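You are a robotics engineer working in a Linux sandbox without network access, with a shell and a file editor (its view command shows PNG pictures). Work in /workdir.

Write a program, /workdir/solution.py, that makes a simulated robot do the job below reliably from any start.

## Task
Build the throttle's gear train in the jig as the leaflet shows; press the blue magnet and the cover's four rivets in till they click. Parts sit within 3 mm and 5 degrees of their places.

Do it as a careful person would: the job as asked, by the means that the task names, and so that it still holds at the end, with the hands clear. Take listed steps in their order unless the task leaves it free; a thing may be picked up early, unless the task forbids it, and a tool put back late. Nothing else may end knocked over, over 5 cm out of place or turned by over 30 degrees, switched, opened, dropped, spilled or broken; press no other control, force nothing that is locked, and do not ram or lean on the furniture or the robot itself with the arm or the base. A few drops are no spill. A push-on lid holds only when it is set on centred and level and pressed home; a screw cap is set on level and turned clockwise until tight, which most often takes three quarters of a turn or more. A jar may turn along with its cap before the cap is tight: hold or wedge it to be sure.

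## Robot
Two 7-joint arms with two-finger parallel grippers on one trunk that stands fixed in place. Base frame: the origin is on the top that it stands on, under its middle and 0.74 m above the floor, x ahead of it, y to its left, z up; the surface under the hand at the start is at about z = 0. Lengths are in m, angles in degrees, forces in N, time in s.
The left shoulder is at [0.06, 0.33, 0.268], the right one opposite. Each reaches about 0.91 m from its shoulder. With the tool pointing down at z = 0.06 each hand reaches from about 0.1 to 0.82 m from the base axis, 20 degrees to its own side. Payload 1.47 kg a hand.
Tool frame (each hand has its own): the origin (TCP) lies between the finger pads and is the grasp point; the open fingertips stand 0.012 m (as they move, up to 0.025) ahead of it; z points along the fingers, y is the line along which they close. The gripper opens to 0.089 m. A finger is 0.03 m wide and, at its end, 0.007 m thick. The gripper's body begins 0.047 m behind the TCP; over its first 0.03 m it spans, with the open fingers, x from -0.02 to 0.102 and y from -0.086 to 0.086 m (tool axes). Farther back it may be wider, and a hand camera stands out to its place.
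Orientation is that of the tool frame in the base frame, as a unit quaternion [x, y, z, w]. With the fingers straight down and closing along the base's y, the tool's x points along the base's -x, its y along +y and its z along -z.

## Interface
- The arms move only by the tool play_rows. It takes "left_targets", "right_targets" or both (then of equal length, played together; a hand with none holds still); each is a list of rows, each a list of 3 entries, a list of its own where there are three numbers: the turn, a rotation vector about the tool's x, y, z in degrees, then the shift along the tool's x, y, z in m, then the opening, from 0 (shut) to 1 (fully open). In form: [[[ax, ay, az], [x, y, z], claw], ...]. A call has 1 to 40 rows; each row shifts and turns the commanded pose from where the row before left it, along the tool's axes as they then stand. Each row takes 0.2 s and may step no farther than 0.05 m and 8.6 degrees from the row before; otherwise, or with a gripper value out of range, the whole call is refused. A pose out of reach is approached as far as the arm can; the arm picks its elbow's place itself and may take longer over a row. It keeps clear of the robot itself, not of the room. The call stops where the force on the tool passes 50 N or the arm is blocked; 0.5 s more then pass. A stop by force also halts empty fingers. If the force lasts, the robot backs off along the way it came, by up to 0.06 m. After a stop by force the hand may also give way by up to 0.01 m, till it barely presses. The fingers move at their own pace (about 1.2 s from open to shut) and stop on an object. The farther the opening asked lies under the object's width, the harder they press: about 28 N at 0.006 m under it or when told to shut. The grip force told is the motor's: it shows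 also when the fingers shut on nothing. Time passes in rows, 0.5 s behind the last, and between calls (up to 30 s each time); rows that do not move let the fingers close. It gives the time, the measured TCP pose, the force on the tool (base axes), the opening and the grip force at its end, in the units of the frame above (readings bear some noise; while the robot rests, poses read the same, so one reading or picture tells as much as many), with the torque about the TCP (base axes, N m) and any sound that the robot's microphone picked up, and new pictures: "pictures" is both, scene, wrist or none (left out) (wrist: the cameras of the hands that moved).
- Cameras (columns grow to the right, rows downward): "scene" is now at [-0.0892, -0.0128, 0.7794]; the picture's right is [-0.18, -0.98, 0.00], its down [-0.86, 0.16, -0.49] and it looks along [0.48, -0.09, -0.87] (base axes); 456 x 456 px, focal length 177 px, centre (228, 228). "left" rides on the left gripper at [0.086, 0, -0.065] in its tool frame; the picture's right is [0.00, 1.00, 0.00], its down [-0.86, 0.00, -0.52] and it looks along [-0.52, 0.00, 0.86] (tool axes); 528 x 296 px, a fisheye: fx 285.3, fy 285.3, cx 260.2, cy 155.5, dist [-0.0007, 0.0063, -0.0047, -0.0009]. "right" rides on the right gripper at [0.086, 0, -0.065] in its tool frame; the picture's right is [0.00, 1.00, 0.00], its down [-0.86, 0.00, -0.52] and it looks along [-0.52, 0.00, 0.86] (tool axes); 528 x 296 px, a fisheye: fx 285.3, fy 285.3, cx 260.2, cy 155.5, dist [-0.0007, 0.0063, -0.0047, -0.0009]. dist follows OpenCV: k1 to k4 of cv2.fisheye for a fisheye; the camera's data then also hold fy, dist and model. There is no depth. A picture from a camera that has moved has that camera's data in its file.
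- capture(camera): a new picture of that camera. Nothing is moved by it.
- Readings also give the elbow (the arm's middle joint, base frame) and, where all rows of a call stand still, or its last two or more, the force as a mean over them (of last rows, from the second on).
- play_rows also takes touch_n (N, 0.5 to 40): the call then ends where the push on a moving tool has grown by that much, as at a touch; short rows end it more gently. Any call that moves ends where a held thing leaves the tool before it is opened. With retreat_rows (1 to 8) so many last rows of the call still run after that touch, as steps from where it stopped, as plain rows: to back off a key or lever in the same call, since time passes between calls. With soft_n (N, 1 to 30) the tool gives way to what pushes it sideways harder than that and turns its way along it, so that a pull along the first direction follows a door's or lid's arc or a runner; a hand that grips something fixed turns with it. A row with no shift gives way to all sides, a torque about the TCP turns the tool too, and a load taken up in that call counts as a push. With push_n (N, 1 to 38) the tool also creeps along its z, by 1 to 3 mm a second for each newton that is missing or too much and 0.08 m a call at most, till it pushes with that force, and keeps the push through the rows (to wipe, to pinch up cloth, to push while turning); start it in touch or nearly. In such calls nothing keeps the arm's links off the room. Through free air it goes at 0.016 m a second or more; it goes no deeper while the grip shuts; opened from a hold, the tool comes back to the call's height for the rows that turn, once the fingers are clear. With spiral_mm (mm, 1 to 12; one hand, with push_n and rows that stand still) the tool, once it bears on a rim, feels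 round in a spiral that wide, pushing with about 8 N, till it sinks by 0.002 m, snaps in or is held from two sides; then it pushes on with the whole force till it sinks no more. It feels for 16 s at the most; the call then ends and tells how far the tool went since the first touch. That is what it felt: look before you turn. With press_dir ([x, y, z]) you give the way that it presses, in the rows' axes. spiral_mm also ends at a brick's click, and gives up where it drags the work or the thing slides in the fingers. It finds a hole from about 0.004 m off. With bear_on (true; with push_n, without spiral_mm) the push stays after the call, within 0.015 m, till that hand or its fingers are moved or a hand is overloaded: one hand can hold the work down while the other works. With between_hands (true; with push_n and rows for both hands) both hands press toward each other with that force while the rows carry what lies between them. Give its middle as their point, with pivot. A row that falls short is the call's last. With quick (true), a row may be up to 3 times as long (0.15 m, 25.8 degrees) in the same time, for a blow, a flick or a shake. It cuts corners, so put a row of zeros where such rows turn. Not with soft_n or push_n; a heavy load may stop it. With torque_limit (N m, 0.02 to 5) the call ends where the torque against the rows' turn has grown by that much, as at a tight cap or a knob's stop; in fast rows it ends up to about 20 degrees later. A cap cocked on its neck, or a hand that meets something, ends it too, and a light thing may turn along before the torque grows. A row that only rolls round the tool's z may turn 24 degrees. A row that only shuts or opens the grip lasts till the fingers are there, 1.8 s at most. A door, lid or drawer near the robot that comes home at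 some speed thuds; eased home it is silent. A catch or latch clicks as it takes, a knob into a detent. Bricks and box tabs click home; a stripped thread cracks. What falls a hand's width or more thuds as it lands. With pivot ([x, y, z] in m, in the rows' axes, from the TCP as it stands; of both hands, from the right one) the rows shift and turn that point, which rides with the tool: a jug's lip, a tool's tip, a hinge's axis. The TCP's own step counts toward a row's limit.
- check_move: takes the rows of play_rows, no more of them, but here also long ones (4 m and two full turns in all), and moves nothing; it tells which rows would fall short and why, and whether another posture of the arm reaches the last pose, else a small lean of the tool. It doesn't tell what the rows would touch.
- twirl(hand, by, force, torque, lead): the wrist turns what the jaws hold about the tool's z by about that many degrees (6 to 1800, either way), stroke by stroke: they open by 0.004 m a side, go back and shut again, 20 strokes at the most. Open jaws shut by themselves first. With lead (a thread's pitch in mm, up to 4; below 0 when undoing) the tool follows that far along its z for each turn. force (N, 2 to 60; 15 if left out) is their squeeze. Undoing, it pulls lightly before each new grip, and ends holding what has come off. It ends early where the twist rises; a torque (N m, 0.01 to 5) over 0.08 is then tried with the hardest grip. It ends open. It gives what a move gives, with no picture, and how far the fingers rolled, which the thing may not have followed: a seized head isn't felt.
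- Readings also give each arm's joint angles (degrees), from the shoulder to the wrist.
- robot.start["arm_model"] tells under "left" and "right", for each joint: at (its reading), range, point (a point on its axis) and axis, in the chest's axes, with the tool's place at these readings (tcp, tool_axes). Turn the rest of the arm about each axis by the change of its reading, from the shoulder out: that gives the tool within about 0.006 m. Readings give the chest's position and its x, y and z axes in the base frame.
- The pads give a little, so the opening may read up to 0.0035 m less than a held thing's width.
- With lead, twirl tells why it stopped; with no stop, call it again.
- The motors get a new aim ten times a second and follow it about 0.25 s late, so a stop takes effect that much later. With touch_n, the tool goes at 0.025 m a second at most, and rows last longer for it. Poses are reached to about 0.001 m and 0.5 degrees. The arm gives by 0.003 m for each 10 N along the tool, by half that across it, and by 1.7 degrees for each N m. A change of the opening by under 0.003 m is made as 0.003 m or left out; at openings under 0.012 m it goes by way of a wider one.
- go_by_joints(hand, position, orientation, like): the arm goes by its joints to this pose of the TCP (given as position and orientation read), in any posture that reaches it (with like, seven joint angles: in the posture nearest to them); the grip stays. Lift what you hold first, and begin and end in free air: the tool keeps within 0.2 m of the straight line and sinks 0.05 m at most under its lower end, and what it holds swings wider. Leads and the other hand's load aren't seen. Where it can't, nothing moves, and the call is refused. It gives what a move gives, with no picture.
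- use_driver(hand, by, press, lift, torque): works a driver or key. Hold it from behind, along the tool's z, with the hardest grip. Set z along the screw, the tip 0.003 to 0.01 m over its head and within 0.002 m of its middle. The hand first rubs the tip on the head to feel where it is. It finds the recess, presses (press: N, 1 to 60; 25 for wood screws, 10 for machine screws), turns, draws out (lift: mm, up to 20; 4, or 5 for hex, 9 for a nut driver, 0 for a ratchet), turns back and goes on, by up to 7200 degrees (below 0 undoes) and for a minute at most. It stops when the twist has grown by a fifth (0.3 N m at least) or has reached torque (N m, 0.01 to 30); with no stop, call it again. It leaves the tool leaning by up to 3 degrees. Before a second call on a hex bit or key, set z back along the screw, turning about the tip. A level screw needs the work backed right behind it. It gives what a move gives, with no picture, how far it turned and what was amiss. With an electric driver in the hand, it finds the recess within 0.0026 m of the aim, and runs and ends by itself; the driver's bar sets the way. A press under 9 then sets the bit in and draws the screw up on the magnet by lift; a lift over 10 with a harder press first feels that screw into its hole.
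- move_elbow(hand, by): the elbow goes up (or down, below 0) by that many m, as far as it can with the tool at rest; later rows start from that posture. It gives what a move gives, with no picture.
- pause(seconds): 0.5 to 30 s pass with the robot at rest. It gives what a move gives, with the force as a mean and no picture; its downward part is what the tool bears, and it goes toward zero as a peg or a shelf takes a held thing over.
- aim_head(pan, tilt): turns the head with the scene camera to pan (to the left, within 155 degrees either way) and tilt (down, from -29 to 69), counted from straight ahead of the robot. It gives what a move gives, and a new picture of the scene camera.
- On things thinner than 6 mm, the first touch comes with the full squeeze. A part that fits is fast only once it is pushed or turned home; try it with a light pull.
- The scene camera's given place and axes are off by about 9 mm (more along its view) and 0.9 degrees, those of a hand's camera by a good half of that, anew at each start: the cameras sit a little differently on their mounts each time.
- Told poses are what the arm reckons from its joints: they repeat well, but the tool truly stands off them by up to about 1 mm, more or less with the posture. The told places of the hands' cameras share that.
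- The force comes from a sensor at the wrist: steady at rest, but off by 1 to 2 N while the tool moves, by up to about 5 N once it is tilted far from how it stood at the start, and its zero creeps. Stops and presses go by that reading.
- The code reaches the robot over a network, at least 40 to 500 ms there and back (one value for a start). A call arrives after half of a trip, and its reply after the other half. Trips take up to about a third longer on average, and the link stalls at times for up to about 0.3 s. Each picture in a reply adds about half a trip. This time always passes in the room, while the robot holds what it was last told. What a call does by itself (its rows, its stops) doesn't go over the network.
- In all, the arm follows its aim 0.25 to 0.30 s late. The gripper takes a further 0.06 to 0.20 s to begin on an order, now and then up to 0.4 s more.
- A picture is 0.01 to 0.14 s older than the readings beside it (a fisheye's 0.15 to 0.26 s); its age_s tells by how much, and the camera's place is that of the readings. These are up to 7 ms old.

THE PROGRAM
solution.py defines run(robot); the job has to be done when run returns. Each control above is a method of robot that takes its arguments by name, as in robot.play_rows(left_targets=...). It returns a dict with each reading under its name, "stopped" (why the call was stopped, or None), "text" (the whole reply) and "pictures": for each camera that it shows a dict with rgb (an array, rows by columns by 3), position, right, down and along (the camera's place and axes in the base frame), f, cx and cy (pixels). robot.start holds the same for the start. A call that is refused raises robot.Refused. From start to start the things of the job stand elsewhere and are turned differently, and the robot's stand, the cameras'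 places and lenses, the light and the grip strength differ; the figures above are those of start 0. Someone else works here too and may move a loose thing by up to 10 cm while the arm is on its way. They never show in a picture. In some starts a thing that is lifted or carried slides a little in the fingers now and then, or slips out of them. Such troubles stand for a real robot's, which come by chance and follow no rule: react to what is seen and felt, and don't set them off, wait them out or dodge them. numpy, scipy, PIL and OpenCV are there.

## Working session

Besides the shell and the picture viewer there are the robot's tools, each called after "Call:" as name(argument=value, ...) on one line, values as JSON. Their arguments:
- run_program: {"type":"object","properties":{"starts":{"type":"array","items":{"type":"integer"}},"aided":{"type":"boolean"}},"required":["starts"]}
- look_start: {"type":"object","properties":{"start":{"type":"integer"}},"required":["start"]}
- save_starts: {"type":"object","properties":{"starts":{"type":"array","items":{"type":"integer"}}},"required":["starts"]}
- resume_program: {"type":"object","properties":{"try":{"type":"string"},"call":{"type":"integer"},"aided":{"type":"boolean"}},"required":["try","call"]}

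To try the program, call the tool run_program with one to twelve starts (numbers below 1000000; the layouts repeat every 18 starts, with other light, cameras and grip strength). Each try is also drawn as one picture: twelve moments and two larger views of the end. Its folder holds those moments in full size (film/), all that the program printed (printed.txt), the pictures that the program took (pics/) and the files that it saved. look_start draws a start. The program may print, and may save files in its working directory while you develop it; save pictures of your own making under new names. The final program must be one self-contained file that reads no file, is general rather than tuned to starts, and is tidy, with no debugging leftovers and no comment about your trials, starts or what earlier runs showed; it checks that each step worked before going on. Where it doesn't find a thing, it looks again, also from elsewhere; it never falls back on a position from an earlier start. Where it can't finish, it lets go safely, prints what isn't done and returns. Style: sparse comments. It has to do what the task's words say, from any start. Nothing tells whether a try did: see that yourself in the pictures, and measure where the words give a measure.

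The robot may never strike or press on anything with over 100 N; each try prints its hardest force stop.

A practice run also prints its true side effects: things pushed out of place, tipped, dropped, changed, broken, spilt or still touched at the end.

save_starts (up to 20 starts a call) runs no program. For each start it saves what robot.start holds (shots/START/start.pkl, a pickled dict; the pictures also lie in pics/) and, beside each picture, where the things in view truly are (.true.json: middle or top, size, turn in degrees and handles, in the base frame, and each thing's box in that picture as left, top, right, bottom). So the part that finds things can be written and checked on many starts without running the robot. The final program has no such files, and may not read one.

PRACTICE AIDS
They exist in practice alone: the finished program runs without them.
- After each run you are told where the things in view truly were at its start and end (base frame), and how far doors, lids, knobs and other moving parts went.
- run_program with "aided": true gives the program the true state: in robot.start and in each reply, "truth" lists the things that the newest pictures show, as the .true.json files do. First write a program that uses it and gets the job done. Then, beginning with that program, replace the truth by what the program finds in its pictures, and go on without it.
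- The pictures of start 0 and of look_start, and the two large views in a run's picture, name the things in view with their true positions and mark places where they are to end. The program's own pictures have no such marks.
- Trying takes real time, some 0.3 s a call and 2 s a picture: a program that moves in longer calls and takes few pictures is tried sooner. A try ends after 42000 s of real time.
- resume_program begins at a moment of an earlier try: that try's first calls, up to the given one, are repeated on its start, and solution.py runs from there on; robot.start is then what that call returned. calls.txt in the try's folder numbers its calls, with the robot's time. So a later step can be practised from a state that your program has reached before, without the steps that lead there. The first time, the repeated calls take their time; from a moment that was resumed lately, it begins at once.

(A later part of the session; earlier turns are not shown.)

```bash
cd /workdir && cat src/g_grips.py src/i_job.py
```

```text
# ---------------------------------------------------------------- choosing a grip

# Sections of a part's profile that the fingers may hold, with a cost for each.
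HOLDS = {'motor': {2: 0}, 'axle': {0: 0}, 'spring': {0: 0}, 'gear': {1: 0, 0: 6}, 'magnet': {0: 0},
         'idler': {2: 0, 1: 6, 0: 6}, 'rivet': {1: 0, 0: 6}}
# Tilts at which a part may be put down to be taken anew, the best first.
LAYS = {'motor': (0, 90), 'axle': (90,), 'spring': (0,), 'gear': (0, 25, 45, 60, 75), 'magnet': (0, 90, 105),
        'idler': (0, 42, 60, 75), 'rivet': (90, 120), 'cover': (0,)}
SPINS = range(0, 360, 15)
HOVER = 0.045


class Grip:
    """The tool's pose in the part's frame, and the turns about the part's axis at which to try it."""

    def __init__(self, tool, width, cost, spins):
        self.tool, self.width, self.cost, self.spins = tool, width, cost, spins
        self.name = (round(width / MM), round(angle(tool.axis, -UP) / 15))


def levelled(pose):
    """The same pose of a round part, spun so that its y is level."""
    y = unit(np.cross(UP, pose.axis)) if abs(pose.axis[2]) < 0.9999 else pose.R[:, 1]
    return Pose(pose.p, np.array([np.cross(y, pose.axis), y, pose.axis]).T)


def side_grip(part, section, pitch, pose):
    """The best place for the pads on a section, clear of the part's wider sections and the bench."""
    z0, z1, radius, _ = part.profile[section]
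    R, width = tool_axes(0, pitch), 2 * radius * MM
    depths, brim = ((4, 7), 0.3) if radius > 5 else ((1.4, 4, 7), 0.8)
    z, across, depth = (v.ravel() for v in np.meshgrid(np.arange(z0 + 1, z1, 0.5), np.arange(-13, 13.1), depths))
    tips = (np.outer(z, UP) - np.outer(across, R[:, 0]) + np.outer(depth, R[:, 2]))
    line = np.outer(np.arange(z0 + 0.25, z1, 0.5), UP)
    touch = []
    for error in np.array([-1, 1]) * (0.5 + 0.8 * abs(pose.axis[2])):
        on_pad = (line + [error, 0, 0] - tips[:, None]) @ R
        inside = (np.abs(on_pad[..., 0]) < 14.5) & (on_pad[..., 2] < -brim) & (on_pad[..., 2] > -30)
        touch.append(0.5 * inside.sum(1))
    touch = np.minimum(*touch)
    edge = np.array([(x, y * radius, -back) for x in np.linspace(-15, 15, 11) for y in (-1, 1) for back in (0, 8, 20)])
    points = (tips[:, None] + edge @ R.T) * MM
    broader = [solid for solid, other in zip(part.shape, part.profile) if other[2] > radius + 1]
    room = np.minimum(distance(broader, points), (pose @ points)[..., 2] - max(0, part.lowest(pose))).min(1)
    want = min(z1 - z0 - 1, 21 if part.name == 'axle' and abs(pose.axis[2]) > 0.9 else 9)
    score = np.minimum(touch, want) + 0.12 * points[..., 2].min(1) / MM - 0.02 * np.abs(across)
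    score += 0.6 * np.minimum(room / MM, 2)
    score[(room < 0.9 * MM) | (touch < min(0.45 * want, 4))] = -np.inf
    best = score.argmax()
    if np.isfinite(score[best]):
        return Pose(tips[best] * MM - R[:, 2] * tip_reach(width), R), width, 4 * max(0, 1 - touch[best] / want)


def rough_grips(part, lying):
    """Grips askew across the whole of a lying part, which are good enough to move it."""
    points, out = lying @ part.outline(), []
    for yaw in heading(lying.axis) + np.array([-130, -110, -90, -70, -50, 50, 70, 90, 110, 130]):
        ahead, closing = turn(UP, yaw).T[:2]
        across = points @ closing
        ends = np.array([points[np.abs(across - end) < 0.3 * MM].mean(0) for end in (across.min(), across.max())])
        width, middle = np.ptp(across), ends.mean(0)
        skew = angle(ends[1] - ends[0], closing)
        for pitch in range(-60, 46, 15) if skew < 27 and width < 0.075 else ():
            R = tool_axes(yaw, pitch)
            height = max(part.lowest(lying) + 1.7 * MM, middle[2] - 9 * MM) + 15 * MM * abs(R[2, 0])
            tips = middle + UP * (height - middle[2]) + np.outer(np.arange(-20, 21) * MM, ahead)
            on_pad = (ends - tips[:, None]) @ R
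            margin = np.minimum(15 * MM - np.abs(on_pad[..., 0]), -on_pad[..., 2]).min(1)
            good = np.flatnonzero(margin > min(3 * MM, margin.max() - 0.1 * MM))
            for k in {good[0], good[-1]} if margin.max() > 1.4 * MM else ():
                tool = lying.inv() @ Pose(tips[k] - R[:, 2] * tip_reach(width), R)
                out.append(Grip(tool, width, 12 + (pitch / 50) ** 2 + skew / 10 - margin[k] / (3 * MM), [0]))
    return out


def grips(part, lying):
    """The ways to hold the part when it lies like that, the best first."""
    out = []
    if not part.profile:
        for yaw, width, cost in ((0, 34, 0.7), (90, 19, 0), (180, 34, 0.7), (270, 19, 0)):
            for pitch in (0, -15, 15, -30, 30):
                R = tool_axes(yaw, pitch)
                tool = Pose(mm(0, PLUG_Y, 51.5 + abs(pitch) / 4) - R[:, 2] * tip_reach(width * MM), R)
                out.append(Grip(tool, width * MM, cost + abs(pitch) / 9, [0]))
        return sorted(out, key=lambda grip: grip.cost)
    upright = abs(lying.axis[2]) > 0.985
    for section, cost in HOLDS[part.name].items():
        for pitch in range(-165, 181, 15):
            for side in (0,) if upright else (0, 180):
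                pose = lying @ flat(0, 0, side)
                slant = angle(pose.R @ tool_axes(0, pitch)[:, 2], -UP)
                found = side_grip(part, section, pitch, pose) if slant < 78 else None
                if found:
                    spins = SPINS if upright else [side + k for k in (0, -10, 10, -20, 20, -45, 45, -70, 70)]
                    awkward = (slant / 50) ** 2 + (min(abs(pitch), 90) / 50) ** 2 + 1.2 * (pitch != 0)
                    out.append(Grip(*found[:2], cost + found[2] + awkward, spins))
    if abs(lying.axis[2]) < 0.45:
        out += rough_grips(part, lying)
    return sorted(out, key=lambda grip: grip.cost)


def wider(width, margin):
    return min(max(width + 2 * margin * MM, 0.013), FULL_OPEN)


class Station:
    """A tool pose with the arm, the way and the posture from which to come down to it."""

    def __init__(self, cost, index, arm, tool, way, posture, opening):
        self.cost, self.index, self.arm, self.tool = cost, index, arm, tool
        self.way, self.posture, self.opening = way, posture, opening


def stations(cell, part, tools, costs, width, openings, rise, arms, aslant=False, least=MM):
    """For each arm the best of these tool poses that it can come down to, from above or along the fingers."""
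    tries = [(k, UP) for k, tool in enumerate(tools) if tool.axis[2] < 0.05]
    tries += [(k, unit(0.2 * UP - tools[k].axis)) for k, _ in tries if aslant and tools[k].axis[2] > -0.94]
    options = []
    for n, opening in enumerate(openings):
        room = np.full(len(tries), 0.02)
        for f, size in ((0, opening), (0, width + MM), (0.3, opening), (0.6, opening), (1, opening)):
            free = np.flatnonzero(room > least)
            if len(free):
                poses = [tools[tries[i][0]].moved(tries[i][1] * f * rise) for i in free]
                room[free] = np.minimum(room[free], cell.hand_room(poses, size, [part]))
        for (k, way), gap in zip(tries, room):
            if gap > least:
                tight = 0.6 * n + 3 * max(0, 1 - gap / (5 * MM)) ** 2
                slanted = 4 * (tools[k].axis[2] > -0.2) + 0.5 * (way is not UP)
                options.append((costs[k] + tight + slanted, k, way, opening))
        tries = [option for option, gap in zip(tries, room) if gap < 3 * MM]
    best = []
    for arm in arms if options else ():
        ranked = cell.ranked(arm, [tools[option[1]] for option in options], [option[0] for option in options])[:16]
        if ranked:
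            hovers = [tools[options[i][1]].moved(options[i][2] * rise) for _, i, _ in ranked]
            high, strain = arm.chain.solve(hovers, [q for _, _, q in ranked], 16)
            room = cell.arm_room(arm, high, cell.parking(cell.other(arm)))
            total = np.where(room > 0, [cost for cost, _, _ in ranked] + 0.3 * strain, np.inf)
            if np.isfinite(total.min()):
                _, k, way, opening = options[ranked[total.argmin()][1]]
                best.append(Station(total.min(), k, arm, tools[k], way, high[total.argmin()], opening))
    return sorted(best, key=lambda station: station.cost)


def put_stations(cell, part, tool, width, targets, rise, arms, least=MM):
    return stations(cell, part, [pose @ tool for pose, _ in targets], [cost for _, cost in targets],
                    width, [wider(width, 2.5)], rise, arms, least=least)


class Plan:
    def __init__(self, cost, grip, source, spin, pick):
        self.cost, self.grip, self.source, self.spin, self.pick = cost, grip, source, spin, pick


def plan_move(cell, part, sources, targets, rise, most=np.inf):
    """The best arm and grip to bring the part from a source to a target; both are (pose, cost)."""
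    best = None
    for grip in grips(part, sources[0][0]):
        if grip.cost > min(best.cost - 0.8 if best else np.inf, most):
            break
        options = [(pose, spin, cost) for pose, cost in sources for spin in grip.spins[:max(1, 24 // len(sources))]]
        tools = [pose @ flat(0, 0, spin) @ grip.tool for pose, spin, _ in options]
        costs = [cost + 8 * tool.R[2, 1] ** 2 + (tool.R[2, 0] < -0.3) * 0.4
                 for tool, (_, _, cost) in zip(tools, options)]
        picks = {pick.arm: pick for pick in stations(
            cell, part, tools, costs, grip.width, [wider(grip.width, 6), wider(grip.width, 2.5)], HOVER,
            cell.arms.values(), aslant=len(sources) == 1 and not part.racked)}
        for put in put_stations(cell, part, grip.tool, grip.width, targets, rise, picks) if picks else ():
            pick = picks[put.arm]
            cost = grip.cost + pick.cost + put.cost + 2 * part.failures.count((put.arm.hand, grip.name))
            if best is None or cost < best.cost:
                best = Plan(cost, grip, *options[pick.index][:2], pick)
    return best


def free_spots(cell, part, count):
    """Spots of the bench with room for the part, with costs that favour much room and the middle."""
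    spots = plane_grid(flat(0.33, 0, 0, 0.005), 0.18, 0.45, 0.03).reshape(-1, 3)
    spots = spots[[on_bench(cell, spot) for spot in spots]]
    room = np.minimum(*[distance(cell.solids([part]) + cell.bases(), spots + UP * z, reach=0.2) for z in (0, 0.06)])
    room -= np.linalg.norm(part.outline() - part.middle, axis=1).max()
    costs = 3 * np.maximum(0, 1 - room / 0.07) ** 2 + 100 * (room < 0.012) + (spots[:, 1] / 0.3) ** 2
    costs += (np.maximum(0, 0.22 - spots[:, 0]) / 0.08) ** 2
    out = []
    while len(out) < count and costs.min() < 100:
        out.append((spots[costs.argmin()], costs.min()))
        costs = costs + 100 * (np.linalg.norm(spots - out[-1][0], axis=1) < 0.07)
    return out


def on_spot(part, R, spot):
    pose = Pose(R=R)
    return pose.moved((spot - pose @ part.middle) * [1, 1, 0] - UP * part.lowest(pose))


def free_places(cell, part, tilt):
    turns = [levelled(Pose(R=turn(UP, yaw) @ turn([0, 1, 0], tilt))).R for yaw in range(0, 360, 30)]
    return [(on_spot(part, R, spot), cost) for spot, cost in free_spots(cell, part, 7) for R in turns]
# ---------------------------------------------------------------- the job

ORDER = ['motor', 'axle', 'spring', 'gear', 'magnet', 'idler', 'cover'] + 4 * ['rivet']
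WIDE = ('idler', 'gear', 'cover')


def spun(part, pose):
    return [(pose @ flat(0, 0, spin), 0) for spin in (SPINS if part.profile else [0])]


def or_higher(targets):
    """Adds the choice of letting go a little above each target."""
    return targets + [(pose.moved(UP * 0.009), cost + 3) for pose, cost in targets]


def lying_over(cell, part):
    """The loose parts that would be swept along if this one were lifted."""
    sweep = np.vstack([part.pose @ (f * part.outline()) + UP * z for f in (1, 0.7) for z in (0.004, 0.01, 0.02)])
    return [other for other in cell.parts if other is not part and not other.fitted and other.pose is not None
            and (other.pose @ other.middle)[2] > (part.pose @ part.middle)[2] + 2 * MM
            and distance(other.prisms(), sweep).min() < 0]


def covered(cell, part):
    middle = part.pose @ part.middle
    return any(hidden(other.prisms(), middle + UP, middle[None])[0] for other in lying_over(cell, part))


def plan_relay(cell, part, bar):
    """A move to a free spot of the bench from where the part is easier to fit than the bar: (plan, targets)."""
    for tilt in LAYS[part.name]:
        places = free_places(cell, part, tilt)
        for _ in range(3):
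            onward = places and plan_move(cell, part, places, *seats(cell, part, cell.jig), most=5.9)
            if not onward or onward.cost > bar:
                break
            targets = or_higher(spun(part, onward.source))
            plan = plan_move(cell, part, [(part.pose, 0)], targets, HOVER)
            if plan:
                return plan, targets
            places = [place for place in places if norm((place[0].p - onward.source.p)[:2]) > 0.04]
        targets = or_higher([(pose @ flat(0, 0, spin), cost) for pose, cost in free_places(cell, part, tilt)
                             for spin in (0, 180)])
        plan = np.isinf(bar) and targets and plan_move(cell, part, [(part.pose, 0)], targets, HOVER)
        if plan:
            return plan, targets


def lay_anew(cell, part, bar=np.inf):
    found = plan_relay(cell, part, bar)
    if found:
        plan, targets = found
        note('relay', part.name, plan.pick.arm.hand, plan.grip.name, round(plan.cost, 1), len(targets), np.round(targets[0][0].p, 2), round(angle(targets[0][0].axis, UP)))
        take(cell, part, plan)
        lay(cell, plan.pick.arm, targets)
        part.relaid += 1
    return bool(found)


def uncover(cell, part):
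    """Moves one of the wide parts under which a missing part may lie."""
    wide = [other for other in cell.parts if other.name in WIDE and other.pose is not None
            and not other.fitted and not other.relaid]
    near = part.last_seen
    for other in sorted(wide, key=lambda other: WIDE.index(other.name) if near is None else norm(other.pose.p - near)):
        inspect(cell, other)
        spot = other.pose @ other.middle
        if lay_anew(cell, other):
            part.lose(spot)
            return True
    return False


def fetch(cell, part):
    """Takes the part in a grip that suits its seat, or does a step toward that; gives the arm that holds it."""
    if part.missing and part.sought and uncover(cell, part):
        return None
    if part.missing or not covered(cell, part):
        inspect(cell, part)
    blockers = lying_over(cell, part)
    if not blockers:
        plan = plan_move(cell, part, [(part.pose, 0)], *seats(cell, part, cell.jig), most=5.9)
        cost = plan.cost if plan else np.inf
        if cost > 8.5 + 3 * part.relaid and lay_anew(cell, part, cost - 2.5):
            return None
        if plan:
            note('plan', plan.pick.arm.hand, plan.grip.name, round(plan.cost, 1), np.round(plan.grip.tool.p / MM, 1), round(plan.pick.opening / MM), np.round(plan.pick.way, 1))
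            take(cell, part, plan)
            return plan.pick.arm
        if roll_clear(cell, part):
            return None
        blockers = [other for other in cell.parts if other is not part and not other.fitted and not other.missing
                    and distance(other.prisms(), part.pose @ part.outline()).min() < 0.045]
    for other in blockers:
        inspect(cell, other)
        if lay_anew(cell, other):
            return None
    raise Trouble(f'no grip was found for the {part.name}')


def recover(cell, wanted=None):
    """Brings the hands clear after a trouble, and gives up a part that has left the fingers."""
    for arm in cell.arms.values():
        arm.aim = arm.pose
        if arm.held and not holds(arm):
            part, arm.held = arm.held, None
            last = arm.pose @ part.grasp
            part.lose(last @ part.middle)
            for seat, _ in seats(cell, part, arm.jig)[0] if part is wanted else ():
                if norm((seat.p - last.p)[:2]) < 6 * MM:
                    set_in(arm, part, arm.jig, arm.jig.inv() @ seat)
            arm.grip(min(FULL_OPEN, arm.width + 0.012))
        if arm.held or cell.hand_room([arm.pose], arm.width)[0] < 0.02:
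            lift(cell, arm, straight=arm.held is not None)


def empty_hands(cell):
    """Puts what is held down on a free spot, as near to a handy tilt as the grip allows."""
    for arm in cell.arms.values():
        part = arm.held
        if part:
            turns = [tool_axes(yaw, pitch) @ part.grasp.R for yaw in range(0, 360, 45) for pitch in range(-75, 76, 15)]
            costs = [min(5 * k + abs(angle(R[:, 2], UP) - tilt) / 2 for k, tilt in enumerate(LAYS[part.name]))
                     for R in turns]
            lay(cell, arm, or_higher([(on_spot(part, R, spot), cost + more) for spot, cost in free_spots(cell, part, 4)
                                      for R, more in zip(turns, costs)]))


def fit_part(cell, name):
    part, troubled = cell.part(name), False
    for _ in range(20):
        try:
            if troubled:
                recover(cell, part)
                empty_hands(cell)
            troubled = False
            save_state(cell, name)
            if not part.fitted:
                arm = fetch(cell, part)
                if arm:
                    insert(cell, arm)
            if part.fitted:
                return press(cell, part)
        except Trouble as trouble:
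            print(f'{name}: {trouble}')
            troubled = True
    raise Trouble(f'the {name} could not be fitted')


def prepare(cell):
    locate_station(cell)
    for arm in cell.arms.values():
        for left in (2, 1, 0):
            try:
                calibrate_hand(cell, arm)
                break
            except Trouble as trouble:
                print(f'{arm.hand} hand: {trouble}')
                if not left:
                    raise
                recover(cell)
    survey(cell)


def withdraw(cell):
    """Puts down what is still held and takes both hands out of the way."""
    steps = [recover, empty_hands] + [lambda cell, arm=arm: cell.park(arm) for arm in cell.arms.values()]
    for step in 2 * steps if cell.jig else ():
        try:
            step(cell)
        except Trouble as trouble:
            print('withdrawing:', trouble)


def run(robot):
    cell, to_do = Cell(robot), list(ORDER)
    try:
        prepare(cell)
        while to_do:
            fit_part(cell, to_do[0])
            to_do.pop(0)
        print('The gear train is built; the magnet and all four rivets clicked.')
    except Trouble as trouble:
        print(f'Stopped, as {trouble}. Not fitted: {", ".join(to_do)}.')
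    finally:
        withdraw(cell)
```

```bash
cd /workdir && cat src/h_handling.py; cat dev.sh build.sh final.py
```

```text
# ---------------------------------------------------------------- taking and putting

def see_racked(axle, view, near, reach):
    """Finds the dark gap between the axle and its holder; a hole that is dark all through is empty."""
    out = ring((0, 0, 0), 1, 32)[1]
    front = out[out @ unit((view.eye - near) * [1, 1, 0]) > -0.2]
    spots = plane_grid(flat(*near[:2], z=HOLDER_TOP * MM), reach, reach, 0.25 * MM).reshape(-1, 1, 3)
    inner, gap, outer = (view.sample(view.light, spots + front * r * MM).mean(1) for r in (1.2, 3.4, 5.2))
    score = 0.3 * inner + 0.7 * outer - gap
    k = score.argmax()
    note('racked', round(score[k], 2), round(inner[k] - outer[k], 2), versus(CELL[0], axle, flat(*spots[k, 0, :2], z=AXLE_STAND[2])))
    if score[k] > 0.12 and inner[k] > outer[k] - 0.9:
        axle.pose, axle.racked = flat(*spots[k, 0, :2], z=AXLE_STAND[2]), True
    elif axle.racked:
        axle.lose(near)


def measure(cell, part, views):
    """Fits the part to close pictures, at its place or else where it shows; gives the worse likeness and the pose."""
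    spot, perch = part.pose @ part.middle, part.lowest(part.pose)
    raised = perch > 8 * MM and distance(cell.supports(), spot[None])[0] < 0.03
    score, pose = locate(cell, part, views, spot, perch=perch * raised)
    if score < 0.87:
        score, pose = max((score, pose), search(cell, part, views), key=lambda pair: pair[0])
    sightings = [Sighting(cell, view, part, pose) for view in views]
    return min([score] + [likeness([s], pose) for s in sightings if s.share > 0.4]), pose


def inspect(cell, part):
    """Measures a loose part from close by and from two sides."""
    for _ in range(4):
        if part.name == 'axle' and (part.racked or part.missing):
            stand = cell.jig @ AXLE_STAND
            see_racked(part, cell.look_at(stand + UP * 0.014, 0.17, (31, 22, 40), without=[part]), stand, 0.011)
        find_lost(cell, part)
        if part.racked:
            return
        spot, away = part.pose @ part.middle, 0.17 if part.profile else 0.22
        views = []
        for slants in ((0, 20, 35), (40, 25, 52, 10)):
            try:
                views.append(cell.look_at(spot, away, slants, avoid=[view.eye for view in views], without=[part]))
            except Trouble as trouble:
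                print(f'{part.name}: {trouble}')
        score, pose = measure(cell, part, views) if views else (0, part.pose)
        note('inspect', part.name, round(score, 2), versus(cell, part, pose))
        if score > 0.55:
            part.pose = levelled(pose) if part.profile else pose
            review(cell, views[-1])
            unsought = any(other.missing and not other.sought for other in cell.parts)
            if not unsought and norm(pose @ part.middle - spot) < 0.02:
                return
        else:
            part.lose(spot)
            part.decoys += (spot,)
    raise Trouble(f'the {part.name} could not be measured')


def holds(arm):
    return arm.held is not None and abs(arm.width - arm.held.width) < 2.8 * MM


def check_hold(arm):
    if arm.held and not holds(arm):
        raise Trouble(f'the {arm.held.name} is not between the fingers')


def see_held(cell, arm, view):
    """Measures how far the part has slid between the pads, along a way that was down and that the camera can see."""
    part, grasp = arm.held, arm.held.grasp
    sight = unit(grasp @ part.middle - CAMERA.p)
    way = min(unit(np.array([part.down, view.tool.R.T @ -UP]) * [1, 0, 1]), key=lambda way: abs(way @ sight))
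    sightings = [Sighting(cell, view, part, view.tool @ grasp, 0.016)]

    def vary(slide):
        return view.tool @ grasp.moved(way * slide * MM)

    start = max((0, 3, 6, 10), key=lambda slide: likeness(sightings, vary(slide)) - 0.003 * slide)
    pose = fit(sightings, lambda x: vary(start + x[0]), [3])
    new, score = view.tool.inv() @ pose, likeness(sightings, pose)
    note('held', view.name, part.name, round(score, 2), round(sightings[0].share, 2), np.round((new.p - grasp.p) / MM, 1), round(abs(way @ sight), 2), 'TRUE', slid(cell, arm))
    if sightings[0].share > 0.3 and score > 0.7 and abs(way @ sight) < 0.85 and norm(new.p - grasp.p) > 1.8 * MM:
        part.grasp = new


def steep(view, point):
    """Tells whether the camera looks down enough to judge how far along the bench the point is."""
    return angle(view.eye - point, UP) < 57


def see_loose(cell, part, view):
    """Checks that the part still lies where it was measured, and measures it anew from the hand's posture."""
    sighting, rough = Sighting(cell, view, part, part.pose, 0.012), part.pose
    middle = rough @ part.middle
    pose = fit([sighting], lambda x: nudged(part, rough, *x), [1.5, 1.5, 1])
    score, shift = likeness([sighting], pose), pose @ part.middle - middle
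    note('hover', part.name, round(score, 2), round(sighting.share, 2), np.round(shift / MM, 2), versus(cell, part, pose), steep(view, middle))
    if sighting.share < 0.3:
        return
    if score < 0.5:
        part.lose(middle)
        raise Trouble(f'the {part.name} is no longer where it was')
    if not steep(view, middle):
        ahead = unit((middle - view.eye) * [1, 1, 0])
        pose = rough.moved(shift - ahead * (shift @ ahead) * (abs(shift @ ahead) < 0.012))
    if score > 0.75 or norm(pose.p - rough.p) > 6 * MM:
        part.pose = pose
    if norm(part.pose @ part.middle - middle) > 6 * MM:
        raise Trouble(f'the {part.name} has moved')


def lift(cell, arm, straight=False):
    """Lifts the hand and what it holds, aslant where something is in the way above."""
    start, sides = arm.aim, np.zeros((3, 3))
    if not straight:
        sides = np.vstack([sides[0], ring(sides[0], 0.045, 12)[0]])
        q, strain = arm.chain.solve([start.moved(side + UP * HOVER) for side in sides], [arm.joints] * len(sides), 16)
        scores = 0.02 * (np.isfinite(strain) & (cell.arm_room(arm, q) > 0)) + 2 * MM * ~sides.any(1)
        for k, side in enumerate(sides):
            shifts = np.linspace(UP * 0.01, side + UP * HOVER, 6)[1:]
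            room = cell.tool_room(arm, [start.moved(shift) for shift in shifts])
            scores[k] += 2 * min(room.min(), 4 * MM) + min(room[-1], 8 * MM)
        sides = sides[np.argsort(-scores)[:3]]
    for side in sides:
        if side.any():
            note('aslant', np.round(side / MM))
            arm.line(start.moved(UP * 0.01), 0.005, touch_n=10)
        if not arm.line(start.moved(side + UP * HOVER), 0.005, touch_n=10)['stopped']:
            return
        check_hold(arm)
        arm.line(start.moved(UP * 0.003), 0.005, touch_n=6)
    raise Trouble('the hand is caught under something')


def take(cell, part, plan):
    arm, grip, pick = plan.pick.arm, plan.grip, plan.pick
    part.failures += ((arm.hand, grip.name),)
    if abs(arm.width - pick.opening) > 2 * MM:
        arm.grip(pick.opening)
    cell.travel(arm, pick.posture)
    if part.racked:
        see_racked(part, cell.look(arm), part.pose.p, 0.005)
        if part.missing:
            raise Trouble('the axle is no longer in its holder')
    else:
        see_loose(cell, part, cell.look(arm))
    source = part.pose @ flat(0, 0, plan.spin)
    tool = source @ grip.tool
    arm.settle(tool.moved(pick.way * 0.035), MM)
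    thin = grip.width < 0.01
    low = thin and abs(source.axis[2]) < 0.45
    tool = tool.moved(UP * 0.002 * low)
    if arm.line(tool, 0.004, touch_n=6)['stopped']:
        raise Trouble('the fingers met something')
    arm.settle(tool, 0.4 * MM if thin else 0.9 * MM, 2)
    if low:  # so thin a part is only held with the fingertips right down on the bench
        arm.line(arm.aim.moved(-UP * 0.007), 0.001, touch_n=3)
    arm.grip(max(0.0, grip.width - 8 * MM))
    grasp = arm.pose.inv() @ source
    part.grasp = Pose(grasp.p * [1, 0, 1] + grip.tool.inv().p * [0, 1, 0], grip.tool.R.T)
    arm.held, part.pose, part.width, part.down = part, None, grip.width, tool.R.T @ -UP
    check_hold(arm)
    see_gripped(cell, arm)
    lift(cell, arm, part.racked)
    part.racked = False
    check_hold(arm)
    part.failures = part.failures[:-1]


def see_gripped(cell, arm):
    """Measures where along the pads the part lies; one that is far off is left where it is."""
    part, view = arm.held, cell.look(arm)
    believed = view.tool @ part.grasp
    along = unit(np.cross(view.tool.R[:, 1], UP))
    sightings = [Sighting(cell, view, part, believed, 0.018)]
    start = max(range(-15, 16, 3), key=lambda x: likeness(sightings, believed.moved(along * x * MM)) - 0.003 * abs(x))
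    pose = fit(sightings, lambda x: believed.moved(along * (start + x[0]) * MM), [30])
    off, score = (pose.p - believed.p) @ along, likeness(sightings, pose)
    note('gripped', view.name, part.name, round(score, 2), round(sightings[0].share, 2), np.round(view.tool.R.T @ along * off / MM, 1), 'TRUE', slid(cell, arm))
    if part.name != 'axle' and score > 0.7 and abs(off) > 2.5 * MM and steep(view, believed @ part.middle):
        part.grasp = view.tool.inv() @ pose
        if abs(off) > 5 * MM:
            let_go(arm, wider(part.width, 4))
            raise Trouble(f'the {part.name} was not gripped as meant')


def see_jig(cell, arm, view):
    """The jig's pose as this picture has it, which cancels the arm's own error in this posture."""
    fitted = [part for part in cell.parts if part.fitted]
    screens = [solid for part in fitted for solid in part.prisms()]
    screens += placed(view.tool, [(frame, size + mm(2, 2, 2, 0)) for frame, size in finger_prisms(view.width)])
    if arm.held:
        screens += placed(view.tool @ arm.held.grasp, arm.held.shape)
    holes = JIG_HOLES[:6 - min(len(fitted), 2)]

    def vary(x):
        return arm.jig @ flat(x[0] * MM, x[1] * MM, x[3], x[2] * MM)

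    def residuals(x):
        return np.r_[((view.project(vary(x) @ points) - uv) * normal).sum(1) * 0.6, x / [2, 2, 0.7, 0.4]]

    x = np.zeros(4)
    for reach in (5, 2):
        points, uv, normal = hole_edges(view, vary(x), holes, reach, lambda p: ~hidden(screens, view.eye, p))
        if len(points) < 20:
            return arm.jig
        x = least_squares(residuals, x, loss='soft_l1', f_scale=0.3).x
    note('jig', len(points), np.round(x, 2), round(float(np.median(np.abs(residuals(x)))) / 0.6, 2))
    return vary(x)


def seats(cell, part, jig):
    """The poses in which the part may be let go in the jig, and the height of the way down to them."""
    spots, entry, release, _ = SEATS[part.name]
    taken = [other.seat for other in cell.parts if other.name == part.name and other.fitted]
    return ([(jig @ Pose(mm(*spot, release)) @ flat(0, 0, spin), 0) for spot in spots if spot not in taken
             for spin in (SPINS if part.profile else [0])], (entry - release + 14) * MM)


def carry(cell, arm, targets, rise):
    """Brings the held part over the best of the targets; gives that target and the opening for letting go."""
    part = arm.held
    found = put_stations(cell, part, part.grasp.inv(), part.width, targets, rise, [arm], least=-1.5 * MM)
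    if not found:
        raise Trouble(f'the {part.name} cannot be put down in this grip')
    cell.travel(arm, found[0].posture)
    check_hold(arm)
    return targets[found[0].index][0], found[0].opening


def let_go(arm, opening):
    part = arm.held
    part.pose, part.grasp, arm.held = arm.pose @ part.grasp, None, None
    arm.grip(opening)


def insert(cell, arm):
    """Lowers the held part into its place in the jig, feeling for the way in where it bears on a rim."""
    part = arm.held
    _, entry, release, home = SEATS[part.name]
    seat, opening = carry(cell, arm, *seats(cell, part, arm.jig))
    seat = arm.jig.inv() @ seat

    def tool_at(height):
        return jig @ seat.moved(mm(0, 0, height - release)) @ part.grasp.inv()

    def foot():
        return (jig.inv() @ (arm.pose @ part.grasp.p))[2] / MM

    for _ in range(2):
        view = cell.look(arm)
        jig = see_jig(cell, arm, view) if part.name != 'rivet' else arm.jig
        see_held(cell, arm, view)
        arm.settle(tool_at(entry + 12))
        if part.name != 'axle' and not arm.line(tool_at(entry + 4), 0.004, touch_n=4)['stopped']:
            arm.settle(tool_at(entry + 4))
        clicks = cell.clicks
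        arm.line(tool_at(release if release > home + 1 else home - 6), 0.0015, touch_n=4)
        note('down', part.name, np.round((jig.inv() @ (arm.pose @ part.grasp.p) - seat.p) / MM, 1))
        for _ in range(2):
            check_hold(arm)
            before = foot()
            if before > release + 2:
                arm.play([arm.row()] * 3, push_n=8, spiral_mm=5, press_dir=(arm.pose.R.T @ -UP).tolist())
                arm.aim = arm.pose
                note('spiral', part.name, np.round((jig.inv() @ (arm.pose @ part.grasp.p) - seat.p) / MM, 1))
            if entry - 5 > before > foot() - 1 > before - 2:
                break
        cell.look(arm); note('in', 'TRUE', slid(cell, arm))
        check_hold(arm)
        if foot() < max(release + 2.5, entry - 5):
            break
        arm.line(arm.aim.moved(UP * (entry + 14 - foot()) * MM), 0.005)
    else:
        raise Trouble(f'the {part.name} did not go in')
    let_go(arm, opening)
    set_in(arm, part, jig, seat)
    part.clicked = cell.clicks > clicks
    lift(cell, arm, straight=True)
    see_seated(cell, part, cell.look(arm))


def set_in(arm, part, jig, seat):
    """Takes the part to be in that seat, which is then checked by touch."""
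    spots, _, release, home = SEATS[part.name]
    part.seat = min(spots, key=lambda spot: norm(mm(*spot) - seat.p[:2]))
    part.pose = jig @ seat.moved(mm(0, 0, home - release))
    part.hand, part.fitted, part.clicked = arm.hand, True, False


def see_seated(cell, part, view):
    """Checks in the picture that the part stands in its place, if it shows against the jig."""
    sighting = Sighting(cell, view, part, part.pose, 0.014)
    score = max(likeness([sighting], part.pose.moved(UP * high * MM)) for high in range(-2, 15, 2))
    note('seated', part.name, round(score, 2), round(sighting.share, 2), truth_in_jig(cell, part.name))
    if sighting.share > 0.5 and score < 0.45:
        part.lose(part.pose @ part.middle)
        raise Trouble(f'the {part.name} is not to be seen in its place')


def lay(cell, arm, targets):
    """Puts the held part down on the bench."""
    part = arm.held
    target, opening = carry(cell, arm, targets, HOVER)
    see_held(cell, arm, cell.look(arm))
    tool = target @ part.grasp.inv()
    arm.settle(tool.moved(UP * 0.015), MM)
    arm.line(tool.moved(-UP * 0.002), 0.002, touch_n=4)
    let_go(arm, opening)
    lift(cell, arm, straight=True)


def plan_roll(cell, part):
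    """How to roll a lying part away from what it lies against: (station, the hand's stroke, the part's shift)."""
    z0, z1, radius, _ = max(part.profile, key=lambda section: (section[2], section[1] - section[0]))
    centre, across = part.pose @ mm(0, 0, (z0 + z1) / 2), unit(np.cross(UP, part.pose.axis))
    around = cell.solids([part]) + cell.bases()
    side = max(across, -across, key=lambda way: distance(around, centre + way * mm(5, 10, 20, 30)[:, None]).sum())
    level, corners = np.cross(UP, side), oblong(0, 0, tip_reach(0) / MM, 15, 6.5)
    options = []
    for skew, slope, lean, yaw in product((-25, 0, 25), (-20, -10, 0, 15), range(-45, 46, 15), range(0, 360, 90)):
        tilt = turn(level, slope)
        edge, normal = tilt @ turn(UP, skew) @ side, tilt @ UP
        R = tilt @ turn(UP, skew) @ turn(side, lean) @ tool_axes(heading(side) + yaw)
        tips, half = corners @ R.T, 5 if yaw % 180 else 13
        middle = tips[tips @ normal < (tips @ normal).min() + 1e-5].mean(0)
        for behind in (-8, -3, 2):
            roll = min(behind + half, 8 if skew else 14) * MM
            touch = centre + normal * radius * MM + level * roll * (edge @ level) / 2
            if roll > 3 * MM:
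                cost = (lean / 50) ** 2 + (slope / 20) ** 2 + abs(skew) / 50 + (0.014 - roll) * 300
                tool = Pose(touch - edge * behind * MM - middle, R)
                options.append((cost, tool, roll * (side + tilt @ side), roll * side))
    room = cell.hand_room([tool.moved(stroke) for _, tool, stroke, _ in options], 0.0, [part])
    options = [option for option, gap in zip(options, room) if gap > 2 * MM]
    found = stations(cell, part, [option[1] for option in options], [option[0] for option in options],
                     0.0, [0.0], HOVER, cell.arms.values(), aslant=True)
    return found and (found[0], *options[found[0].index][2:])


def roll_clear(cell, part):
    """Rolls a lying part into the open under the shut fingertips."""
    found = part.profile and abs(part.pose.axis[2]) < 0.45 and plan_roll(cell, part)
    if not found:
        return False
    station, stroke, shift = found
    arm, tool = station.arm, station.tool
    note('roll', part.name, arm.hand, np.round(stroke / MM), np.round(tool.axis, 2))
    arm.grip(0)
    cell.travel(arm, station.posture)
    arm.settle(tool.moved(station.way * 0.012), MM)
    if arm.line(tool.moved(-station.way * 0.006), 0.0015, touch_n=3)['stopped']:
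        arm.line(arm.aim.moved(stroke), 0.002, push_n=4, press_dir=(arm.pose.R.T @ -UP).tolist())
        part.pose = part.pose.moved(shift)
    arm.aim = arm.pose
    arm.line(arm.aim.moved(UP * 0.005), 0.0004)
    lift(cell, arm)
    return True


def press(cell, part):
    """Feels that the part is down in its place; a snap fit is pushed on, harder step by step till it clicks."""
    width, level = mm(*FACES.get(part.name, (0, part.height)))
    top = part.pose @ np.r_[part.middle[:2], level] + cell.jig.R @ mm(2.2 * np.sign(part.seat[0]), 0, 0)
    tools = [Pose(top + UP * (tip_reach(width) + MM), tool_axes(heading(cell.jig.R[:, 0]) + yaw)) for yaw in SPINS]
    found = stations(cell, part, tools, np.zeros(len(tools)), width, [width], 0.04, cell.arms.values(), least=0.5 * MM)
    if not found:
        raise Trouble(f'the {part.name} cannot be reached to press it')
    station = min(found, key=lambda station: station.cost + 2 * (station.arm.hand != part.hand))
    arm, tool = station.arm, station.tool

    def high():
        return (arm.pose.p - tool.p)[2] + MM

    arm.grip(width)
    cell.travel(arm, station.posture)
    if not arm.line(tool.moved(UP * 0.018), 0.005, touch_n=4)['stopped']:
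        arm.settle(tool.moved(UP * 0.018), MM)
    rest, clicks = arm.force, cell.clicks
    arm.line(tool.moved(-UP * 0.006), 0.0015, touch_n=4)
    note('press touch', part.name, np.round((arm.pose.p - tool.p) / MM + UP, 1))
    there, hardest = -3 * MM < high() < 12 * MM, 44 if part.name in SNAPS and not part.clicked else 10
    for _ in range(20 if there and (part.name in SNAPS or high() > 1.5 * MM) else 0):
        push = arm.force - rest
        if cell.clicks > clicks or push[2] > hardest or norm(arm.force) > 46:
            break
        if arm.line(arm.aim.moved(MM * (push * [0.3, 0.3, 0] - 2.5 * UP)))['stopped']:
            break
    proud = high()
    note('press end', np.round((arm.pose.p - tool.p) / MM + UP, 1), arm.force - rest, cell.clicks - clicks)
    arm.line(tool.moved(UP * 0.04), 0.01)
    cell.look(arm); note('pressed', truth_in_jig(cell, part.name))
    part.clicked |= cell.clicks > clicks
    if proud < -3 * MM:
        part.lose(top)
        raise Trouble(f'the {part.name} is not in its place')
    if proud > 2.5 * MM and not part.clicked:
        part.pose, part.fitted = part.pose.moved(UP * proud), False
        raise Trouble(f'the {part.name} stands too high')
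    if part.name in SNAPS and not part.clicked:
        raise Trouble(f'the {part.name} did not click')
#!/bin/bash
# dev.sh [run/s_NNN.pkl]: dev build, optionally resuming from a saved state
if [ -n "$1" ]; then echo "RESUME = '$1'" > /tmp/res.py; ./build.sh devlog.py devtruth.py devstate.py /tmp/res.py devresume.py; else ./build.sh devlog.py devtruth.py devstate.py; fi
#!/bin/bash
cd /workdir; (for f in src/*.py; do cat $f; echo; echo; done; [ -n "$1" ] && cat "$@") | python3 -c "import sys;print(sys.stdin.read().rstrip())" > solution.py; python3 -m py_compile solution.py
# builds the clean solution.py from src
import glob, re, ast, sys
out=[]
for f in sorted(glob.glob('/workdir/src/*.py')):
    lines=[l for l in open(f).read().strip().split('\n') if not re.match(r'\s*(note\(|save_state\(|cell\.look\(arm\); note\()',l)]
    out.append('\n'.join(lines))
s='\n\n\n'.join(out)+'\n'
open('/workdir/solution.py','w').write(s)
tree=ast.parse(s)
for w in ('note','versus','slid','truth','CELL','save_state'):
    assert not re.search(r'\b'+w+r'\b\s*[(\[]',s), w
for i,l in enumerate(s.split('\n'),1):
    if len(l)>120: print('long',i,len(l),l.strip()[:60])
names=[n.name for n in ast.walk(tree) if isinstance(n,(ast.FunctionDef,ast.ClassDef))]+[t.id for n in tree.body if isinstance(n,ast.Assign) for x in n.targets for t in ast.walk(x) if isinstance(t,ast.Name)]
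for n in names:
    if len(re.findall(r'\b'+n+r'\b',s))<2 and not n.startswith('__') and n!='run': print('unused',n)
for fn in ast.walk(tree):
    if isinstance(fn,ast.FunctionDef):
        st={n.id for n in ast.walk(fn) if isinstance(n,ast.Name) and isinstance(n.ctx,ast.Store)}|{a.arg for a in fn.args.args}
        ld={n.id for n in ast.walk(fn) if isinstance(n,ast.Name) and isinstance(n.ctx,ast.Load)}
        for n in st-ld-{'_','self'}: print('unused local',fn.name,n)
print(len(s.split('\n')),'lines')
```

```bash
cd /workdir && cat devlog.py | head -60; grep -h -o "stop[a-z]*[:=] *[A-Za-z' ]\{5,60\}" runs/04[23]_*/log.txt | sort | uniq -c | sort -rn | head -20; cat ed.py; cat sm.py
```

```text
import pickle, sys, time
_log = open('log.txt', 'w')
_call = Arm.call
_N = [0]; _T0 = time.time()
_print = print
def print(*a):
    _print(*a); _print(f'#', *a, file=_log, flush=True)
def note(*a):
    _print(f'#', *a, file=_log, flush=True)
def _r(v, n=1): return np.round(np.array(v, float), n).tolist()
def _logged(self, control, **kw):
    t0 = time.process_time()
    try: rep = _call(self, control, **kw)
    except Exception as e:
        _print('REFUSED', control, e, kw.get('like'), file=_log, flush=True); raise
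    _N[0] += 1
    who = sys._getframe(1); names = []
    while who and len(names) < 4:
        if who.f_code.co_name not in ('play', '_look', '_logged'): names.append(who.f_code.co_name)
        who = who.f_back
    opts = {k: (_r(v, 2) if k == 'press_dir' else v) for k, v in kw.items() if k not in ('hand', 'position', 'orientation', 'camera', 'like') and not k.endswith('targets')}
    rows = kw.get(self.hand + '_targets')
    extra = [l for l in rep['text'].split('\n') if not l.startswith(('stops so far', 't:', 'left_', 'right_', 'chest', 'head pan', 'pictures', 'left joints', 'right joints'))]
    _print(_N[0], f"t{self.readings['t']} c{t0:.0f} r{time.time()-_T0:.0f}", self.hand[0], '<'.join(names), len(rows) if rows else '', opts or '', 'p', _r(self.pose.p*1e3), 'F', _r(self.force), 'w', round(self.width*1e3, 1), 'g', rep.get(self.hand+'_grip_force'), ('J' + str(np.round(self.joints).astype(int))) if control == 'go_by_joints' else '', ' | '.join(extra).replace('the force on the tool changed by as much as was asked; the commanded pose now lies on the row\'s line, as far along as the tool got', 'TOUCH'), file=_log, flush=True)
    if control == 'go_by_joints' and np.abs(self.joints - kw['like']).max() > 8 and abs(self.joints[1]) > 6: note('OTHER POSTURE', np.round(kw['like']), np.round(self.joints))
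    return rep
Arm.call = _logged
_look0 = Arm.look
def _look(self):
    view = _look0(self)
    f = sys._getframe(1)
    while f.f_code.co_name in ('look', 'look_at'): f = f.f_back
    who = f.f_code.co_name
    view.name = f'v_{_N[0]:03d}_{who}'
    pickle.dump(dict(rgb=view.rgb, focal=view.focal, centre=view.centre, dist=view.dist, told=(view.told.p, view.told.R), tool=(view.tool.p, view.tool.R), width=view.width, mount=view.mount.copy(), hand=self.hand, truth=self.readings.get('truth')), open(view.name + '.pkl', 'wb'))
    return view
Arm.look = _look
_seen = {}
def print(*a):
    key = ' '.join(map(str, a)); _seen[key] = _seen.get(key, 0) + 1
    if _seen[key] <= 2: _print(*a)
    _print(f'#', *a, file=_log, flush=True)
def sub(f, a, b):
    f='/workdir/src/'+f if '/' not in f else f
    s=open(f).read(); assert s.count(a)==1, (f, a, s.count(a)); open(f,'w').write(s.replace(a,b))
def between(f, a, b, new):
    """replace from marker a up to (not including) marker b"""
    f='/workdir/src/'+f if '/' not in f else f
    s=open(f).read(); assert s.count(a)==1, (f, a, s.count(a)); i=s.index(a); j=s.index(b, i+1) if b else len(s)
    open(f,'w').write(s[:i]+new+s[j:])
# sm.py run : the notable lines of a run's logs
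import sys, glob, re
for d in sorted(glob.glob(f'/workdir/runs/{sys.argv[1]}*'), key=lambda d:int(d.split('start')[1])):
    print('==', d.split('/')[-1]); n=''; last=None; rep=0
    for l in open(d+'/log.txt'):
        l=l.rstrip(); show=False
        if not l.startswith('#'):
            if l.startswith('REFUSED'): continue
            n=l.split()[0]
            if 'thud' in l or 'passed 50' in l or 'blocked' in l: l=l[:60]+' ... '+l[l.find(' g '):][:150]; show=True
        else:
            w=l.split()[1]
            nums=lambda s:[float(x) for x in re.findall(r'-?\d+\.?\d*', s)]
            if w=='racked': show='-v' in sys.argv or 'err' not in l or max(map(abs,nums(l.split('err')[1])[:2]))>2.5
            elif w in ('held','in','gripped'):
                t=l.split('TRUE')[1]; v=nums(t)
                show=len(v)<5 or max(map(abs,v[:3]))>2.2 or abs(v[3]-v[4])>3.5 or (w!='in' and max(map(abs,nums(l.split('[')[1].split(']')[0])))>2.2)
            elif w in ('inspect','hover'):
                if 'err' in l:
                    v=nums(l.split('err')[1]); show=max(map(abs,v[:3]))>2.5 or abs(v[3]-v[4])>5 or float(l.split()[3])<0.6
                else: show=True
            elif w=='seated' or w=='pressed': show='-v' in sys.argv
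            elif w=='press': show='-v' in sys.argv
            elif w in ('STATE','jig','down','spiral','plan'): show='-v' in sys.argv
            else: show=True
        if show:
            if l==last: rep+=1; continue
            if rep: print(f'     (x{rep+1})'); rep=0
            print(n, l[:170]); last=l
    print('   end', n)
```

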